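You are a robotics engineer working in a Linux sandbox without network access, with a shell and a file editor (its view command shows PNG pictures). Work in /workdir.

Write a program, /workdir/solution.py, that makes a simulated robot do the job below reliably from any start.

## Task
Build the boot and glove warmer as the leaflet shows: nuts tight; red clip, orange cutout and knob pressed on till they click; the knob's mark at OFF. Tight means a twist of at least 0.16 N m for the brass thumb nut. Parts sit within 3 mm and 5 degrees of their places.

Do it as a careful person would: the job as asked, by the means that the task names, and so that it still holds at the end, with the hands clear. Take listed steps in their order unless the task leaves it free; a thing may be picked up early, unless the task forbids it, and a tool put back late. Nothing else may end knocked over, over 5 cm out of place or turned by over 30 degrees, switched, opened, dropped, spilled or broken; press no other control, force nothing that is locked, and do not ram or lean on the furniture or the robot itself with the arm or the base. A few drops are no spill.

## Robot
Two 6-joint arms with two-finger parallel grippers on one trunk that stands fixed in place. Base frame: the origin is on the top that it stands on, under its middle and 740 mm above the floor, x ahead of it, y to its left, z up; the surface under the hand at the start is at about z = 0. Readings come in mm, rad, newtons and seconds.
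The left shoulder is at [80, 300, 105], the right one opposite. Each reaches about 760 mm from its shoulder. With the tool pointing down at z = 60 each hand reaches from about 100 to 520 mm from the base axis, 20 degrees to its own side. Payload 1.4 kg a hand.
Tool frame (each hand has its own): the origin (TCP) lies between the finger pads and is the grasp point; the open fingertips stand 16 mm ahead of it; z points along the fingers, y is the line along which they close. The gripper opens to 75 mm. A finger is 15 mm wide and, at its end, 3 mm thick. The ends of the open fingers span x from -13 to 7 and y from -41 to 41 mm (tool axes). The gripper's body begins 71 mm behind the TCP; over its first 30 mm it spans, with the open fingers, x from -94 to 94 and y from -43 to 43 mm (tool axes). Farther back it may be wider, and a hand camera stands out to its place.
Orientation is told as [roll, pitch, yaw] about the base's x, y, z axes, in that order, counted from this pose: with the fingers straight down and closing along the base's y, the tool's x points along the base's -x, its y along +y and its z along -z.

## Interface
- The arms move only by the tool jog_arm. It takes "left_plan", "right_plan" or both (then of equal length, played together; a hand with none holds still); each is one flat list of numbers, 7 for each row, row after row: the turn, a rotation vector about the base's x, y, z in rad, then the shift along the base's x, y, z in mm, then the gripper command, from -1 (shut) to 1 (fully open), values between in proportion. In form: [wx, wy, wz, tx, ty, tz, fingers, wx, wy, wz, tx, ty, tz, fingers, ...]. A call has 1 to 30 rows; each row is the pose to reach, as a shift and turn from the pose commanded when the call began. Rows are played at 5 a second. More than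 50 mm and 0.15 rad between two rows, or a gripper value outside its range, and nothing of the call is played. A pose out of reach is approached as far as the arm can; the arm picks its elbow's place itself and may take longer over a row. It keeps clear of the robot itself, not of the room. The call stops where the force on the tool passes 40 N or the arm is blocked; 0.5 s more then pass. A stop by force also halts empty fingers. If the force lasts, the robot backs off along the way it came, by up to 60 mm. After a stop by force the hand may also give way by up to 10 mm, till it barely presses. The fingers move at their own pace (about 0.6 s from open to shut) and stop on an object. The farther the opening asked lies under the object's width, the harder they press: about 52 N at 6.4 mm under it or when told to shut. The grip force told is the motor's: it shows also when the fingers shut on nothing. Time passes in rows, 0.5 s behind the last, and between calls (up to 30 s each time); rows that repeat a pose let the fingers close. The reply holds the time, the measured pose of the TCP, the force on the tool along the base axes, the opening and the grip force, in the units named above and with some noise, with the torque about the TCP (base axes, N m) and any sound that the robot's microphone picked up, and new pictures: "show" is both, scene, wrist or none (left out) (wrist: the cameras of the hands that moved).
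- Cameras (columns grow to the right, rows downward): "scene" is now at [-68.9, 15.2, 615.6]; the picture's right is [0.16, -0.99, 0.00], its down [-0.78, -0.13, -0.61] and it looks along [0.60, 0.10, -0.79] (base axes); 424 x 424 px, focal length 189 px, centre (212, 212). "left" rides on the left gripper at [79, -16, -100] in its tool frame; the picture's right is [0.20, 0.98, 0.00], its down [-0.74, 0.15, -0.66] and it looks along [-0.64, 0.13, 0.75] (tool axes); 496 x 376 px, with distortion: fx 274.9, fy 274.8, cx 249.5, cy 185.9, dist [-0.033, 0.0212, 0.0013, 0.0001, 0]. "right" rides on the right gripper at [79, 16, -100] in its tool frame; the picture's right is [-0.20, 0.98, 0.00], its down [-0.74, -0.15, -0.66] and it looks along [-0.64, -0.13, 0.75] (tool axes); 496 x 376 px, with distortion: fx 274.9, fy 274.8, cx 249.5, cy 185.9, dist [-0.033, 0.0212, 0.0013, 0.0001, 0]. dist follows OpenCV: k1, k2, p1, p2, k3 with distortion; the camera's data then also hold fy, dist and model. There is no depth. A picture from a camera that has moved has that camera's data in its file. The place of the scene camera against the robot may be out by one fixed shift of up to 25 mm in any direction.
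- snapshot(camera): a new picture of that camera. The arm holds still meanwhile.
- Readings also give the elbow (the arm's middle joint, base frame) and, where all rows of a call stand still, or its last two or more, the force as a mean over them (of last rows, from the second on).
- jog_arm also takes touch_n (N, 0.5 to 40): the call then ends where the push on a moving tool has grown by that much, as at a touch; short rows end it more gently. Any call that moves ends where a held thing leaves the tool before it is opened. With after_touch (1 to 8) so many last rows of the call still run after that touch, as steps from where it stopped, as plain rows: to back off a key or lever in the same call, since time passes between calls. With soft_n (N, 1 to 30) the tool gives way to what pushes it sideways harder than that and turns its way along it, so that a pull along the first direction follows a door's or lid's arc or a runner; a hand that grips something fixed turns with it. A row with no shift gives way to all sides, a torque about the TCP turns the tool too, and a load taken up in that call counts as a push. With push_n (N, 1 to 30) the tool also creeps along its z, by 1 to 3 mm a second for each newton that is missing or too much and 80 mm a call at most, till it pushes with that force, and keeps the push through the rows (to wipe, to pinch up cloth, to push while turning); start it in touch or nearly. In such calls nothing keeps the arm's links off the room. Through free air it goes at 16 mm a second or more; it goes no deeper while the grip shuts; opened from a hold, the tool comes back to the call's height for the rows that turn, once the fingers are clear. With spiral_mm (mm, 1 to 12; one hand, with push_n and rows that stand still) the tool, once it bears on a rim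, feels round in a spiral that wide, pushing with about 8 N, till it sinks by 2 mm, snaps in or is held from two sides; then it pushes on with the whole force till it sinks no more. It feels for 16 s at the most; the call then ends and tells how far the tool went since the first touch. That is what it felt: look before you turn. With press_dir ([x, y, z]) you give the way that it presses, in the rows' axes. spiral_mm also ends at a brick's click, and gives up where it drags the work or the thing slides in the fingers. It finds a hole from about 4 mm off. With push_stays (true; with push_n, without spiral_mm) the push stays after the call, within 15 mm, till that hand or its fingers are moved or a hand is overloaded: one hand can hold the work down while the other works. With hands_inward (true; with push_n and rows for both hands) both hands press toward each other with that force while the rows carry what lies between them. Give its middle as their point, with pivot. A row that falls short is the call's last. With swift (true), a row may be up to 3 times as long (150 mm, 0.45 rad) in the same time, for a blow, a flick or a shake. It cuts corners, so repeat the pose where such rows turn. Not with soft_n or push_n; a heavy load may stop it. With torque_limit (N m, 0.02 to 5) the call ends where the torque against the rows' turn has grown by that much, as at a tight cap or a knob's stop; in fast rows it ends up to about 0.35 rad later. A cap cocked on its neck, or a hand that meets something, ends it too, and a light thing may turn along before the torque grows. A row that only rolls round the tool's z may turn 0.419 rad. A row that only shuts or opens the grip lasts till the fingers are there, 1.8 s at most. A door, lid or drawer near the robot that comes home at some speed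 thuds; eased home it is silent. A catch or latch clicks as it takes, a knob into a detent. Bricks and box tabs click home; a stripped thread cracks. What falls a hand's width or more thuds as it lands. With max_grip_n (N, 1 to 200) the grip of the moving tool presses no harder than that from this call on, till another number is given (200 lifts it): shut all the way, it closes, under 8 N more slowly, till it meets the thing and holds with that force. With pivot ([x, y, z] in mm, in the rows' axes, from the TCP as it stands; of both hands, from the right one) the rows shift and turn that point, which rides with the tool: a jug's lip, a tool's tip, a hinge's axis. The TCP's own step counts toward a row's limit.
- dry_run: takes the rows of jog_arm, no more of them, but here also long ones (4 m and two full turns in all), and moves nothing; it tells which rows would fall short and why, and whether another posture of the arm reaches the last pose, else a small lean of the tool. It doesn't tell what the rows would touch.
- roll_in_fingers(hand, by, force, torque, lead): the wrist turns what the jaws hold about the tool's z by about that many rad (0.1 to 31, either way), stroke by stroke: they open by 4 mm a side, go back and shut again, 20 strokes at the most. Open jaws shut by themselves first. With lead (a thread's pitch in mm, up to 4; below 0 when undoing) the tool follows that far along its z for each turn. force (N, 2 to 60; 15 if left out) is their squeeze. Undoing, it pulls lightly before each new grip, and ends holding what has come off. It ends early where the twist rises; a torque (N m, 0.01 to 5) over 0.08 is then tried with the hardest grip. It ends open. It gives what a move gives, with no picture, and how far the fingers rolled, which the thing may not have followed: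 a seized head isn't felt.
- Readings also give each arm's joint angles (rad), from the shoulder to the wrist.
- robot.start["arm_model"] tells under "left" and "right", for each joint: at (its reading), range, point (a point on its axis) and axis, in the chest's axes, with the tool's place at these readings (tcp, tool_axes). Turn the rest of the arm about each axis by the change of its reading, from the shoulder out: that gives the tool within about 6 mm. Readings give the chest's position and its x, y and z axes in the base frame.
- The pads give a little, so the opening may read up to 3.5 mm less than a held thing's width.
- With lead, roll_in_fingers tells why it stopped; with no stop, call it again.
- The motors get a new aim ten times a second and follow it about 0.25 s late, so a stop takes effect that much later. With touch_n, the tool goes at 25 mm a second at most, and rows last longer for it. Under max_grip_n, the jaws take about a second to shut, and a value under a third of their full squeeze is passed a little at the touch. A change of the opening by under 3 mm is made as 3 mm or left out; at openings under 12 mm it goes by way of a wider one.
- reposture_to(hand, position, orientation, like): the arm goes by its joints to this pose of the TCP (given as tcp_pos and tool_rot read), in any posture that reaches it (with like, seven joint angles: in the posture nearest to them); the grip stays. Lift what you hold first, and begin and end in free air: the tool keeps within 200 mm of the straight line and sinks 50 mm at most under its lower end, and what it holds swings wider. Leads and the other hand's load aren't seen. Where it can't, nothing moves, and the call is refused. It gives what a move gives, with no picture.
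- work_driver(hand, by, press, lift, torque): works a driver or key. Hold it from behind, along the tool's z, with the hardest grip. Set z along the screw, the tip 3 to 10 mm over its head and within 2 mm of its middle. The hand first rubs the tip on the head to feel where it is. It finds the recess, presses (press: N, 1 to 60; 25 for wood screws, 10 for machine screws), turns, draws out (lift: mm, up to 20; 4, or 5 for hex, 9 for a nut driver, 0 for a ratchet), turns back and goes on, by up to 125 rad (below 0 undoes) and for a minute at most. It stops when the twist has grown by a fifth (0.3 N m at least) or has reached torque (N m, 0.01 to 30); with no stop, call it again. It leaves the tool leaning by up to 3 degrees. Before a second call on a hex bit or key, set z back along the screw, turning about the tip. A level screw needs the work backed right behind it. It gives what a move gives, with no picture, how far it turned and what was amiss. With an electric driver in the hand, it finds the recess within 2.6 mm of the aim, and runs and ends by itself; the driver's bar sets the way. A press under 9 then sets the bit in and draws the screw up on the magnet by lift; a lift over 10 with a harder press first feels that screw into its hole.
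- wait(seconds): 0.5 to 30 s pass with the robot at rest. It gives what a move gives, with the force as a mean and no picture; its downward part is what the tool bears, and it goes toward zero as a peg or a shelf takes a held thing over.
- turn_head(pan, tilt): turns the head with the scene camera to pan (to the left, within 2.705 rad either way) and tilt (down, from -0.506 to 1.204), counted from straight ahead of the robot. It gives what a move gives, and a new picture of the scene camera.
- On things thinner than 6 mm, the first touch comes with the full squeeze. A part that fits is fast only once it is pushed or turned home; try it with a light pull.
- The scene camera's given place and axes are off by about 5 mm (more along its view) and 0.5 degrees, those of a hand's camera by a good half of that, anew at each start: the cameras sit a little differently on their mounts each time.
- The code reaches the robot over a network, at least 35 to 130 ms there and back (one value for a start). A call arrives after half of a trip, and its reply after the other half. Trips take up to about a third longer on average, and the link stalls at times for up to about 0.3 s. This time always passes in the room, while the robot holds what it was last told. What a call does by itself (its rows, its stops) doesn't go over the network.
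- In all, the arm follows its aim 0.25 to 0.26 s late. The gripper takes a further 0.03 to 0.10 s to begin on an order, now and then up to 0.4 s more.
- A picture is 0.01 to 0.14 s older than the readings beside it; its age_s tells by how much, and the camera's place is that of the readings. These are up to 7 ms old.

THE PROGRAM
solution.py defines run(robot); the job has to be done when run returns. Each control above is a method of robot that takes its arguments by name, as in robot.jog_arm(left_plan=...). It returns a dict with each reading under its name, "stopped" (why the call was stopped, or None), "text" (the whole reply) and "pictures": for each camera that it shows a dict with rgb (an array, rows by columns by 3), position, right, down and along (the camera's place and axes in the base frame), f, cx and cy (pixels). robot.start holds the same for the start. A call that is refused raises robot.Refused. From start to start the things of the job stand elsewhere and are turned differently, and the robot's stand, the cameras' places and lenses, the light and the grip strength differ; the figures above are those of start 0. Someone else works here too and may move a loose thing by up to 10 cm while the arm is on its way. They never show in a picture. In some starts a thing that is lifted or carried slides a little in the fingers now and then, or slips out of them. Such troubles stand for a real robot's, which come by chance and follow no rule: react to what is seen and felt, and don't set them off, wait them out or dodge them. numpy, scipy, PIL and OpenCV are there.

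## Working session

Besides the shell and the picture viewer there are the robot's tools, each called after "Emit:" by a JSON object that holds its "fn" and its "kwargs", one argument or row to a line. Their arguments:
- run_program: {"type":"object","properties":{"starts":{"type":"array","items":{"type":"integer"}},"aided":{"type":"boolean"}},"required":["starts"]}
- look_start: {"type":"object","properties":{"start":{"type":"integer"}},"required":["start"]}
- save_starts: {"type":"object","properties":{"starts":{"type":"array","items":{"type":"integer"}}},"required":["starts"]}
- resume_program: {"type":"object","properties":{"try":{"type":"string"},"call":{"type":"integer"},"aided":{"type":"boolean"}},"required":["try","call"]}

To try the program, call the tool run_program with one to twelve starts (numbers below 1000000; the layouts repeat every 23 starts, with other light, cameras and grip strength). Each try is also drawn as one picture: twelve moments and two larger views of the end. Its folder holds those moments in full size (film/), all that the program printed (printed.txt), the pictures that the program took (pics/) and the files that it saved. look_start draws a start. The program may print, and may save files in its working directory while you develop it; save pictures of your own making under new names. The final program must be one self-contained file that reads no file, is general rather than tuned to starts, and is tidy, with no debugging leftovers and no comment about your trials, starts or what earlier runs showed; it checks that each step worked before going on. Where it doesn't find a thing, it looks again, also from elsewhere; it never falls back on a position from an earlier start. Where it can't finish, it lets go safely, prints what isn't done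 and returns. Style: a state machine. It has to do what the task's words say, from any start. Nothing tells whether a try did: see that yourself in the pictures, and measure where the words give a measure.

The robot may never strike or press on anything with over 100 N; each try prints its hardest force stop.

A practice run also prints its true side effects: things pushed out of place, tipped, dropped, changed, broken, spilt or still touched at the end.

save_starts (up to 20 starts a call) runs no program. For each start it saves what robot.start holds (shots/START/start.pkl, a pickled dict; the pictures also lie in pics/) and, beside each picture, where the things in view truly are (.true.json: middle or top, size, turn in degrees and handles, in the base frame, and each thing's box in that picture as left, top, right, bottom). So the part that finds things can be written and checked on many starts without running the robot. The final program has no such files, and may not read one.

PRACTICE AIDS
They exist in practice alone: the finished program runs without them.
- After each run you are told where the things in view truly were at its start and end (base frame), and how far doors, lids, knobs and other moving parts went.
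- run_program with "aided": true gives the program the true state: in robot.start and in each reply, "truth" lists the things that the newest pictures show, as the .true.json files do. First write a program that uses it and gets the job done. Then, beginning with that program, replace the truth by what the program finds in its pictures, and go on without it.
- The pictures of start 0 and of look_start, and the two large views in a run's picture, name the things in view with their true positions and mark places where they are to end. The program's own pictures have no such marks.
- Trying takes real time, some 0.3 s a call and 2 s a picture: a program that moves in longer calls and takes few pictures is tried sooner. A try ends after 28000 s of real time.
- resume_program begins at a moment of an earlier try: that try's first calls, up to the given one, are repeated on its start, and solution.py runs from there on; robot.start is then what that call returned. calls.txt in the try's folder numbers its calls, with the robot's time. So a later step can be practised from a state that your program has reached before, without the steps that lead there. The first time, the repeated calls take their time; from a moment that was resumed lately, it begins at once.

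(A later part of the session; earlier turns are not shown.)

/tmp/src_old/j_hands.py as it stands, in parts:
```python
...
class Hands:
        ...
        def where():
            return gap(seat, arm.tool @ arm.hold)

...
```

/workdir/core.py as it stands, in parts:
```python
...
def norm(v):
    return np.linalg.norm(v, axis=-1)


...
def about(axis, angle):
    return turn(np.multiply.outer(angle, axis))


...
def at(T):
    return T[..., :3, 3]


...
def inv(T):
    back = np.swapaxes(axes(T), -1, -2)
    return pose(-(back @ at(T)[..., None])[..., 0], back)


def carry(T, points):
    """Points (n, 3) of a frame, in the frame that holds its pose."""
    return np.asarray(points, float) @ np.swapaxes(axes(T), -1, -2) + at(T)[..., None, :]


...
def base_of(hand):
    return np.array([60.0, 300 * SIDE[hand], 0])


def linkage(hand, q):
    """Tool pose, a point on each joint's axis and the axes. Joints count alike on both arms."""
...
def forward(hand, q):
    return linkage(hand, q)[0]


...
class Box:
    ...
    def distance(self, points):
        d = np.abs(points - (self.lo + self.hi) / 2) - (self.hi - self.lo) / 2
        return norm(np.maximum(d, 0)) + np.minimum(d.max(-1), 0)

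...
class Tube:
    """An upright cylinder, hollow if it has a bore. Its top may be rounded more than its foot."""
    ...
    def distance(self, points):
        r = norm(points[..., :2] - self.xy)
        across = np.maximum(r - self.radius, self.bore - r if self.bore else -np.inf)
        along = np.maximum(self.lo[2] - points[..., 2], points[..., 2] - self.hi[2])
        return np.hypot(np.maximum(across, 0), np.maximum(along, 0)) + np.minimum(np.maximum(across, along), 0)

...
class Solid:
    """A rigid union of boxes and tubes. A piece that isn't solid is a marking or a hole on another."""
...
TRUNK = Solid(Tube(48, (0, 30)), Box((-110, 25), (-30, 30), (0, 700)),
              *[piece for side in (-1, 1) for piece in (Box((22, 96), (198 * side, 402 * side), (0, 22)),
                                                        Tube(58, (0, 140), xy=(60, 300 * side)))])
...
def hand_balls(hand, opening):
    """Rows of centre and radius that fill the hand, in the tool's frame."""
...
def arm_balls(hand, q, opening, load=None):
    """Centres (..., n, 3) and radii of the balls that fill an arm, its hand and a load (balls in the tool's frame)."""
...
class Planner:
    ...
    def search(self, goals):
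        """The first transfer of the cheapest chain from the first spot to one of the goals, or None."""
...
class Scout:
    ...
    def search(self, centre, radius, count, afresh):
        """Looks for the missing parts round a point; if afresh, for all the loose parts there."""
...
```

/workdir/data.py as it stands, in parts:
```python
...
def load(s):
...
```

```bash
cd /workdir && cat > s1.py <<'E'
from data import *
import re
D=pickle.load(open(glob.glob('runs/016*/dry.pkl')[0],'rb'))
free=[];hit=[]
for h,q,t in D:
    m=re.search(r'\(row (\d+): the arm would meet',t)
    first=re.search(r'row (\d+)',t)
    k=int(first.group(1))-1 if first else len(q)
    if m and int(m.group(1))-1==k and k>3: hit.append((h,q[k],q[k-1]))
    free+=[(h,x) for x in q[3:k]]
print(len(free),len(hit))
def feats(h,q):
    c,r=arm_balls(h,q,75);T=forward(h,q);b=base_of(h)
    col=Tube(58,(0,140),xy=b[:2]).distance(c)-r
    post=Solid(*TRUNK.pieces[:2]).distance(c)-r
    loc=carry(inv(T),c);n=len(c)
    groups=dict(fore=np.arange(n)<6,fing=(loc[:,2]>-60)&(np.arange(n)>=6),body=(loc[:,2]<=-60)&(np.arange(n)>=6)&(np.arange(n)<n-22),cam=(np.arange(n)>=n-22)&(np.arange(n)<n-4),wrist=np.arange(n)>=n-4)
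    groups['fore'][:2]=False
    return np.array([col[g].min() for g in groups.values()]+[post[2:].min(),norm(at(T)[:2]-b[:2]),T[2,3]])
if __name__=='__main__':
    F=np.array([feats(*x) for x in free]);H=np.array([feats(h,q) for h,q,_ in hit]);P=np.array([feats(h,q) for h,_,q in hit])
    print('fore fing body cam wrist post r z')
    print('free min',np.percentile(F,[0,.5,2],axis=0).round())
    o=np.argsort(-H[:,:5].min(1))
    for i in o:
        if H[i,5]>30: print(H[i].round(),P[i,:5].min().round(),hit[i][1].round(1))
    h,q='right',np.array([1.1,-.7,2.8,.1,.2,.1]);print(feats(h,q).round())
E
python3 s1.py | head -120
```

```text
10624 255
fore fing body cam wrist post r z
free min [[ 13. -16. -22. -16. -19. -78.  48.  25.]
 [ 36.   5.  -1.  -5.   7. -56.  99.  38.]
 [ 58.  18.  11.   7.  22. -40. 119.  54.]]
[179. 472. 443. 460. 368.  81. 601. 277.] 178.0 [ 1.2  0.4  1.5 -0.1 -0.1 -1.4]
[178. 466. 435. 378. 378.  49. 572. 276.] 178.0 [-1.3  0.4  1.5 -0.3  0.7 -0.6]
[176. 531. 500. 487. 389.  77. 653. 257.] 176.0 [ 1.2  0.6  1.5 -0.8  0.1  0.5]
[176. 370. 347. 343. 342.  62. 505. 100.] 176.0 [-1.2  0.6  1.5  0.4 -0.8  1.3]
[173. 451. 418. 375. 359.  63. 575. 246.] 173.0 [-1.3  0.3  1.6 -0.3 -0.5  0.1]
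[173. 408. 378. 358. 342.  41. 549. 166.] 172.0 [-1.3  0.4  1.6  0.1 -0.6 -0.6]
[171. 428. 398. 346. 351.  83. 554. 163.] 171.0 [-1.2  0.5  1.6 -0.1 -0.6  1.1]
[164. 419. 386. 382. 321.  88. 546. 260.] 164.0 [-1.2  0.2  1.8 -0.3 -0.3  1.5]
[133.  50.  59.  95.  99.  71. 150.  40.] 56.0 [-1.   0.1  2.3  1.2 -0.2  0.7]
[135.  40.  54.  70.  84. 342. 140.  77.] 45.0 [-1.2  0.5  2.2  1.5 -0.6  0.2]
[142.  40.  78.  45.  70. 335. 125.  53.] 46.0 [-1.4  0.2  2.2  1.3 -0.1  0.3]
[144.  40.  66. 111. 115.  50. 138.  51.] 44.0 [ 1.1  0.2  2.1  1.4 -0.1 -1. ]
[135.  80.  75.  38.  49.  34. 178. 144.] 39.0 [ 1.4 -0.1  2.3  1.4  1.1  0.5]
[129.  35.  39.  90.  86.  67. 137.  81.] 40.0 [ 1.   0.2  2.3  1.4  0.5 -0.3]
[126.  34.  39. 117.  86. 350. 147.  96.] 38.0 [ 1.7  0.3  2.3  1.5 -0.7  0.4]
[144.  34.  36.  53.  60. 212. 121. 118.] 38.0 [-0.3 -0.3  2.3  1.4  0.5  0. ]
[ 92.  50.  34. 121.  56.  49. 205. 105.] 42.0 [-0.6  0.2  2.6  1.2 -1.2  0.8]
[ 82. 111.  84.  33.  55. 192. 232.  65.] 41.0 [ 1.5 -0.4  2.6  0.4  1.   0.4]
[115.  33.  35. 114.  72. 314. 169.  89.] 41.0 [-1.   0.2  2.4  1.4 -0.7  0.9]
[115.  30.  26.  57.  53.  49. 147.  91.] 31.0 [-1.   0.2  2.4  1.4 -0.8 -0.1]
[134.  52.  66.  25.  55. 296. 145.  51.] 29.0 [ 1.4  0.   2.3  1.2  0.3 -0.3]
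[119.  23.  28. 102.  77. 306. 132.  68.] 27.0 [ 1.3  0.3  2.4  1.4 -0.5  0.6]
[133.  66.  70.  22.  39. 260. 141.  85.] 23.0 [ 0.8 -0.1  2.3  1.3 -0.6 -0.4]
[136.  48.  57.  22.  36. 212. 125.  79.] 24.0 [ 0.2 -0.2  2.3  1.3 -0.3 -0. ]
[102.  31.  51.  22.  52.  68.  96. 144.] 27.0 [ 1.1 -1.1  2.3  1.3  0.1  0. ]
[115.  31.  27.  22.  40. 187.  98.  98.] 26.0 [ 0.2 -0.7  2.4  1.3 -0.   0.1]
[118.  60.  52.  21.  33. 180. 180. 112.] 22.0 [ 0.6  0.1  2.4  1.3 -1.1 -0.1]
[127.  21.  44.  55.  70. 133.  81. 122.] 25.0 [ 1.7 -0.7  2.3  1.5 -0.2 -0.3]
[ 38. 105.  74.  24.  21. 135. 228.  81.] 28.0 [-0.7 -1.1  2.9  0.3 -0.1  0.3]
[137.  20.  35.  43.  45. 210.  98.  84.] 26.0 [ 0.4 -0.3  2.3  1.3  0.1 -0.2]
[ 44.  52.  26.  26.  20. 155. 191.  52.] 24.0 [ 2.  -0.6  2.8  0.6 -0.8  0.7]
[ 99.  22.  19. 114.  45.  80. 169. 112.] 26.0 [-0.4  0.1  2.5  1.4 -0.9  0.6]
[133.  20.  19.  30.  38.  76. 101.  82.] 24.0 [ 1.7 -0.5  2.4  1.3 -0.   0.4]
[114.  37.  26.  18.  24.  42. 139.  53.] 22.0 [ 1.7 -0.5  2.5  1.   0.1 -0.5]
[104.  24.  18.  25.  26. 106. 135.  52.] 24.0 [-0.7 -0.4  2.5  1.1 -0.4  0.4]
[114.  18.  18.  38.  51. 110.  98.  25.] 24.0 [ 1.1  0.3  2.4  1.4 -0.7 -1.5]
[107.  63.  62.  16.  51. 173. 141. 172.] 20.0 [-0.1 -0.9  2.3  1.3  0.8  0.4]
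[136.  15.  48.  78.  84. 314. 116.  72.] 18.0 [ 1.5  0.4  2.2  1.5  0.3 -0.4]
[121.  42.  42.  14.  39. 295. 145.  63.] 17.0 [ 0.4  0.2  2.3  1.3  0.7 -0. ]
[ 79.  30.  14. 143.  37.  96. 197.  57.] 21.0 [ 0.5 -0.4  2.7  0.9  0.6 -1.7]
[143.  12.  23.  62.  63.  63. 101. 114.] 18.0 [ 1.4 -0.4  2.3  1.5 -0.4  0.1]
[106.  78.  78.  11.  50. 214. 134. 200.] 15.0 [ 0.5 -1.1  2.2  1.5 -1.  -0.7]
[139.  82.  70.   9.  33. 113. 154.  96.] 12.0 [ 0.7 -0.4  2.3  1.2  0.5  0.3]
[ 97.  48.  54.   8.  45. 133. 114. 158.] 13.0 [ 1.4 -1.1  2.3  1.3  0.4  0.2]
[130.   8.  50.  39.  45. 256.  96.  68.] 16.0 [-0.2  0.1  2.3  1.4 -0.3  0. ]
[136.   8.  47.  70.  79. 105.  90. 126.] 14.0 [-1.3 -0.6  2.2  1.5  0.  -0.4]
[ 51. 110.  78.   8.  15. 138. 224.  81.] 12.0 [-0.6 -0.9  2.8  0.3 -0.7  0.1]
[129.  12.   7.  45.  49. 175. 128.  75.] 12.0 [ 0.9 -0.5  2.4  1.2  0.1 -0.9]
[121.  50.  50.   7.  37. 302. 146.  43.] 9.0 [ 1.3  0.1  2.4  1.1  0.5 -0.2]
[105.  55.  41.   6.  35. 145. 172. 160.] 11.0 [-1.1 -0.8  2.4  1.1  0.9 -0.1]
[123.  85.  79.   6.  34. 321. 186.  98.] 8.0 [-1.8  0.2  2.3  1.3  1.1  0.6]
[116.   5.   7.  58.  52. 222. 113.  54.] 11.0 [-0.1 -0.2  2.4  1.3 -0.2  0.9]
[134.  97.  93.   5.  46. 329. 191.  93.] 8.0 [1.  0.3 2.2 1.4 1.1 0.7]
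[118.   5.   8.  89.  49. 208. 109.  46.] 10.0 [-0.6 -0.3  2.4  1.3 -0.1 -1.3]
[125.  25.  28.   5.  23.  94.  93.  66.] 8.0 [ 0.9 -0.1  2.4  1.4  0.5  0.9]
[130.  62.  62.   4.  39. 327. 153.  84.] 8.0 [1.4 0.2 2.3 1.4 0.8 0.3]
[103.  16.   4. 167.  44. 312. 155.  37.] 10.0 [ 0.4  0.4  2.5  1.4  0.6 -1.8]
[104.  64.  42.   4.  32. 133. 184.  74.] 11.0 [ 1.  -0.1  2.5  1.1 -1.2 -1.2]
[107.   4.   4.  79.  53. 232. 128.  87.] 10.0 [ 0.7  0.2  2.5  1.4 -0.7  0.3]
[133.  96.  93.   3.  45. 329. 186.  87.] 10.0 [1.1 0.3 2.2 1.4 1.1 0.7]
[108.  15.   3. 149.  53. 260. 174.  87.] 8.0 [-0.2  0.1  2.5  1.4 -0.7  1.4]
[130.   2.  15.  24.  30. 154.  67.  82.] 5.0 [-0.8 -0.3  2.4  1.5  0.3  0.8]
[ 85.   4.   2. 104.  23. 138. 158.  96.] 8.0 [-0.1 -0.2  2.6  1.3 -0.8  0.9]
[113.   2.   3.  71.  53. 284. 114.  75.] 8.0 [ 1.3  0.   2.4  1.3 -0.5  0.4]
[124.   5.   2.  75.  50. 225. 115. 116.] 8.0 [ 1.  -0.2  2.4  1.5 -0.7 -0.1]
[116.   5.   2.  19.  30. 168.  99.  49.] 7.0 [-0.3 -0.1  2.4  1.4 -0.6 -1.5]
[140.   1.  28.  76.  69. 240.  97. 104.] 7.0 [-1.  -0.2  2.3  1.5 -0.2  0.3]
[ 87.  22.   1.  86.  31.  58. 166. 137.] 6.0 [ 1.1 -0.1  2.6  1.4  1.1 -0.2]
[ 80. 112.  81.   1.  13. 201. 216.  65.] 6.0 [ 0.5 -0.8  2.7  0.5 -0.1  0.1]
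[102.  13.   0. 137.  36. 245. 180. 128.] 7.0 [-1.  -0.1  2.5  1.4 -0.9  1.2]
[101.   0.  -0.  32.  25. 251. 106.  49.] 7.0 [ 1.1 -0.1  2.5  1.2 -0.4  0.3]
[136.  -1.  25.  62.  57. 235.  90.  95.] 6.0 [ 1.5 -0.2  2.3  1.4  0.2 -0.2]
[104.  -1.   1. 148.  43. 152. 163. 143.] 5.0 [-1.2 -0.8  2.5  1.4  0.6 -1.7]
[ 85.   7.  -1.  71.  14. 115. 155.  89.] 4.0 [-1.2 -0.5  2.6  1.2  0.7 -0.9]
[110.  -1.  38.  50.  72. 188.  81. 138.] 3.0 [-0.2 -0.9  2.3  1.5  0.3 -0.1]
[102.   6.  -1. 114.  30. 167. 153.  94.] 5.0 [-0.4 -0.8  2.5  1.2  0.3 -1.4]
[116.   5.  -1.  44.  40. 175. 128. 105.] 3.0 [-0.1 -0.6  2.5  1.3  0.6 -0.2]
[137.  -2.  45.  68.  77. 102.  93.  62.] 5.0 [1.  0.2 2.2 1.5 0.  0.8]
[130.  -2.  37.  88.  85. 298.  99.  74.] 3.0 [-1.2  0.4  2.3  1.5  0.3 -0.3]
[100.   6.  -2.  85.  30. 150. 143.  85.] 4.0 [-0.6 -0.8  2.5  1.2  0.3 -1.1]
[105.   3.  -2. 161.  46. 199. 171. 130.] 2.0 [ 0.  -0.8  2.5  1.3 -0.4  1.8]
[134.  -3.  10.  58.  55.  63. 105.  93.] 3.0 [ 1.7 -0.4  2.4  1.4 -0.2  0.6]
[101.   5.  -3.  38.  41. 139. 132. 101.] 1.0 [-0.4 -0.8  2.5  1.2 -0.5  0.4]
[ 78. 104.  74.  -3.   7. 150. 212. 109.] 1.0 [-0.8 -1.   2.6  0.6  0.1  0.1]
[ 95.  14.  -3. 169.  37.  78. 170.  58.] 3.0 [-0.7 -0.   2.5  1.3 -0.7  1.9]
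[119.  -3.  -3. 102.  31. 165. 141. 130.] 2.0 [-0.8 -0.6  2.5  1.5  0.7 -0.8]
[128.  -4.  17.  37.  39.  34.  78.  70.] 1.0 [ 1.8 -0.3  2.4  1.4 -0.  -0.4]
[ 90.  73.  47.  -4.   9. 208. 200. 103.] 1.0 [-0.  -0.9  2.6  0.7  0.5  0.6]
[ 78.   1.  -4.  90.  19. 262. 155. 108.] 4.0 [ 1.1  0.1  2.6  1.4 -0.9  0.5]
[ 90.  -4.  13.  14.  36.  46. 101. 131.] 0.0 [ 1.6 -1.2  2.4  1.3 -0.3  0.2]
[101.   1.  -4.  19.  36. 113. 112.  99.] 0.0 [-1.8 -0.9  2.5  1.2 -0.3  0.3]
[ 76.  10.  -4. 108.  24. 203. 163.  95.] 1.0 [-0.  -1.1  2.6  1.1 -0.1 -1.7]
[117.  -5.  18.  76.  61. 145. 112. 104.] 1.0 [-0.8 -0.7  2.4  1.4 -0.3 -1.3]
[102.  81.  77.  -5.  35.  85. 161. 177.] -1.0 [-1.5 -1.   2.3  1.2 -0.9 -0.6]
[100.  66.  46.  -5.   9. 207. 191. 110.] -2.0 [-0.1 -0.5  2.6  0.9 -1.   0.3]
[101.  -5.  36. 111.  70. 129. 100. 141.] -2.0 [ 1.  -1.   2.3  1.5  0.2 -1.2]
[ 70.  10.  -6.  60.  27. 155. 154.  98.] -1.0 [-0.2 -1.1  2.6  1.   0.2 -1.1]
[120.  -6.  20.  55.  59. 279.  68.  42.] -3.0 [-1.7  0.3  2.4  1.4 -0.4 -1.2]
[116.  89.  81.  -6.  22. 285. 190.  91.] -5.0 [-1.3  0.   2.4  1.1  1.1  0.4]
[ 94.  76.  72.  -6.  33. 152. 162. 168.] -1.0 [ 0.5 -1.1  2.4  1.   0.4  0.3]
[ 62.  13.  -6.  81.   7.  61. 169. 121.] -3.0 [-1.6 -1.1  2.7  1.1 -0.7  1.3]
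[105.  27.  26.  -6.   2. 187. 109.  46.] -3.0 [ 0.2 -0.5  2.5  1.1  0.3 -0.1]
[ 99.  -6.  45.  27.  55.  62.  65. 157.] -4.0 [ 1.8 -1.3  2.3  1.5 -0.2 -0.7]
[101.  16.  -6. 151.  28.  75. 187. 112.] 1.0 [-0.6 -0.6  2.6  1.2 -0.7  1.7]
[ 79.  -6.   4. 107.  48. 108. 134. 147.] -1.0 [ 0.2 -1.3  2.5  1.3  0.5 -1.1]
[104.  72.  61.  -6.   8.  91. 183. 142.] -1.0 [ 1.7 -0.8  2.5  1.  -1.  -0.7]
[106.  -6.  38.  99.  72.  78.  96. 140.] -3.0 [-1.6 -1.   2.3  1.5  0.2 -0.9]
[ 92.  86.  64.  -7.   5. 132. 208. 132.] -2.0 [ 0.8 -0.8  2.6  0.6 -1.1 -0.4]
[ 80.  62.  52.  -7.   2.  58. 176. 159.] -4.0 [ 1.3 -1.1  2.5  0.9  1.   0.7]
[115. 105.  87.  -7.  23. 168. 206. 109.] -2.0 [ 0.8 -0.4  2.5  0.9 -1.  -0.3]
[ 84.   5.  -7.  47.  29. 158. 144.  85.] -2.0 [-0.7 -1.   2.6  1.1 -0.2 -1.4]
[ 94.  -5.  -7. 158.  30.  76. 164. 149.] -1.0 [-0.8 -0.9  2.5  1.4 -0.7  1.7]
[118.  -0.  -7.  74.  40. 169. 131. 110.] -2.0 [-1.2 -0.5  2.5  1.3  0.7 -0.3]
[ 84.   7.  -7.  71.  10.  77. 153. 114.] -4.0 [ 1.6 -0.4  2.6  1.3 -0.9  0.6]
[109.  -8.  -8.  74.  29. 102. 133. 129.] -5.0 [-1.4 -0.7  2.5  1.4 -0.8  0.2]
```

```bash
cd /workdir && cat > s2.py <<'E'
from s1 import *
from scipy.optimize import minimize
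def seg(p,a,b):
    t=np.clip(((p-a)*(b-a)).sum(-1)/((b-a)**2).sum(-1),0,1);return norm(p-a-t[...,None]*(b-a))
def prep(L):
    out=[]
    for h in HANDS:
        q=np.array([x[1] for x in L if x[0]==h]);c,r=arm_balls(h,q,75);c,r=c[:,6:],r[6:]
        hb=hand_balls(h,75);n=len(hb);g=np.where(np.arange(n)>=n-4,3,np.where(np.arange(n)>=n-22,2,np.where(hb[:,2]<=-60,1,0)))
        T,P,A=linkage(h,q);post=(Solid(*TRUNK.pieces[:2]).distance(c)-r).min(1)
        c1=(c-base_of(h))@about(Z,q[:,0]);c2=(c1-SHOULDER)@about(Y,q[:,1])
        keep=(post>15)&(norm(at(T)-base_of(h))<330)
        out.append((c1[keep],c2[keep],r,g,q[keep],(c-base_of(h))[keep]))
    return [np.concatenate([o[k] for o in out]) if k in(0,1,4,5) else out[0][k] for k in range(6)]
Fz=prep(free);Hz=prep(hit);print(len(Fz[0]),len(Hz[0]))
def dist(x,S,parts=False):
    c1,c2,r,g,q,c0=S;m=np.r_[0,x[:3]][g]+r
    col=np.hypot(norm(c1[...,:2]),np.maximum(c1[...,2]-x[3],0))-x[4]
    sh=seg(c1,SHOULDER+[x[9],-x[5],0],SHOULDER+[x[9],x[5],0])-x[6]
    up=seg(c2,np.array([x[10],0,0]),np.array([x[10],0,264.]))-x[7]
    foot=Box((-38,36),(-102,102),(0,22)).distance(c0)-x[8]
    d=np.stack([col,sh,up,foot])-m
    return d.min(2) if parts else d.min((0,2))
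near=dist(np.array([0,0,0,90,50,20,40,30,0,0,0]),Fz)<55;Fz=[a[near][::2] if k in(0,1,4,5) else a for k,a in enumerate(Fz)];print(len(Fz[0]))
def loss(x): return np.sqrt(1+np.maximum(dist(x,Hz),0)**2).sum()+np.sqrt(1+np.maximum(-dist(x,Fz),0)**2).sum()-len(Fz[0])
res=minimize(loss,[0,0,0,90,45,20,40,30,0,0,0],method='Powell',options=dict(xtol=.3,ftol=3e-3,maxfev=900));x=res.x;print(x,res.fun)
d=dist(x,Hz,1);print(np.percentile(d.min(0),[5,25,50,75,90,95,100]),np.bincount(d.argmin(0)),np.percentile(dist(x,Fz),[0,1,5]))
for i in np.argsort(-d.min(0))[:25]: print(d[:,i].round(),Hz[4][i].round(2))
print('stop',feats('right',np.array([1.1,-.7,2.8,.1,.2,.1])).round())
E
timeout 560 python3 s2.py
```

```text
10624 255
5046 155
1424
[-53.38 -12.78 -15.07  90.    44.95   9.98  48.21  43.48  20.68  -0.73  -8.2 ] 612.3230052811393
[-10.81  -6.42  -3.06   0.78   6.47  11.83  22.22] [ 0 96 27 32] [-34.1   -5.35   1.62]
[46. 25. 41. 22.] [-0.99  0.17  2.4   1.37 -0.71  0.88]
[42. 18. 32. 21.] [ 1.09 -0.09  2.59  1.41  1.11 -0.2 ]
[43. 26. 40. 17.] [ 0.49 -0.4   2.66  0.91  0.65 -1.69]
[48. 23. 38. 16.] [ 1.01  0.22  2.28  1.41  0.55 -0.29]
[35. 14. 31. 20.] [-0.44  0.1   2.52  1.38 -0.93  0.65]
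[56. 34. 45. 13.] [ 1.78 -0.95  2.85  0.12 -0.76  0.11]
[53. 43. 55. 12.] [ 1.13  0.16  2.15  1.38 -0.07 -0.96]
[35. 12. 14. 69.] [-0.08 -0.46  2.56  0.91 -1.    0.25]
[28. 12. 28. 17.] [ 1.51  0.37  2.22  1.48  0.34 -0.44]
[40. 27. 12. 11.] [ 1.44  0.09  2.23  1.38 -0.31  0.26]
[50. 28. 41.  9.] [-0.69 -1.1   2.89  0.28 -0.14  0.35]
[50. 23. 32.  9.] [ 1.68  0.35  2.3   1.5  -0.66  0.41]
[39. 15. 30.  8.] [-1.48  0.23  2.32  1.36  0.45 -0.5 ]
[ 35.  18.   8. 116.] [-1.11 -0.83  2.43  1.08  0.9  -0.11]
[34. 10.  7. 41.] [1.14 0.33 2.25 1.41 1.07 0.72]
[36. 10.  7. 43.] [1.01 0.32 2.24 1.42 1.1  0.67]
[26.  6. 16. 30.] [ 0.53 -0.82  2.7   0.48 -0.09  0.06]
[33.  6. 23. 59.] [-0.65 -0.58  2.58  1.19 -0.74  1.65]
[63. 47. 64.  6.] [-0.64  0.22  2.57  1.18 -1.2   0.79]
[34. 14. 26.  6.] [-0.64 -0.88  2.83  0.29 -0.7   0.13]
[15.  6. 19. 11.] [-0.74 -0.28  2.55  1.09  0.77  0.91]
[53. 33. 12.  5.] [-1.2   0.49  2.21  1.5  -0.58  0.16]
[34.  5. 20. 42.] [-1.18 -0.86  2.79  1.06 -0.91  1.94]
[43. 20. 12.  4.] [-1.03  0.25  2.39  1.39 -0.84 -0.07]
[21.  8.  4. 88.] [ 1.13 -1.01  2.51  1.01  0.85  0.1 ]
stop [ 53. 144. 114.  44.  50.  71. 260.  60.]
```

```bash
cd /workdir && ls && wc -l src/*.py && cat wrap.py && cat p4.py
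```

```text
__pycache__
all3.sh
build.py
c1.py
c2.py
c3.py
c4.py
c5.py
c6.py
cams5.pkl
ck
cols.pkl
core.py
d1.py
d2.py
d3.py
d4.py
d5.py
d6.py
data.py
dev.py
dg.py
e1.py
e2.py
e3.py
e4.py
e5.py
ed.py
errfit.py
f1.py
fake.py
fitgeo.py
geo.py
harness.py
i1.py
i2.py
i3.py
i4.py
i5.py
k1.py
k2.py
k3.py
k4.py
k5.py
k6.py
k7.py
k8.py
kin.py
kin0.py
mk.py
mont.py
old.py
ortho.py
p1.py
p2.py
p3.py
p4.py
pics
runs
s1.py
s2.py
sfm.py
shots
solution.py
src
src015
st.py
start0
t1.py
t2.py
t3.py
t4.py
t5.py
t6.py
t7.py
tab.py
v
v6.pkl
vw.py
wrap.py
   178 src/a_head.py
    47 src/a_hue.py
   233 src/b_solid.py
   239 src/c_models.py
   325 src/d_view.py
   322 src/e_detect.py
   216 src/f_bench.py
   193 src/g_plan.py
   195 src/h_rig.py
   408 src/j_hands.py
   279 src/k_job.py
  2635 total
import sys,os
os.environ['OPENBLAS_NUM_THREADS']='1'
sys.path.insert(0,'/workdir')
from harness import *
def run(robot):
    job,state=session(robot,skip=True)
    drive(job,state)
from p1 import *
for s,kind in ((4,CUTOUT),(21,CUTOUT),(10,LONG_PIPE),(12,BLUE_NOZZLE),(14,KNOB),(18,KNOB)):
    b=bench_of(s);i=[st.kind for st in STEPS].index(kind)
    for st in STEPS[:i]:
        p=[p for p in b.parts if p.kind is st.kind and not p.step][0];p.T=st.seat;p.step=st
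    for p in b.parts:
        if p.kind is kind:
            base=carry(inv(b.cal.base()),[p.middle])[0];res=[]
            for r in (98,85,58):
                core.BERTH=Solid(*[Tube(r,(0,135),xy=(60,300*sd)) for sd in(-1,1)])
                pl=Planner(b,p).to_seat(STEPS[i]);res.append(pl and f'{r}: {pl.arm.hand[0]} c{pl.cost:.1f} t{tilt(pl.source.T@pl.grasp):.0f}')
            print(s,kind.name,base.round(),'up',p.T[2,2].round(1),'dist',round(min(norm(base[:2]-(60,300*sd)) for sd in(-1,1))),res,flush=True)
```

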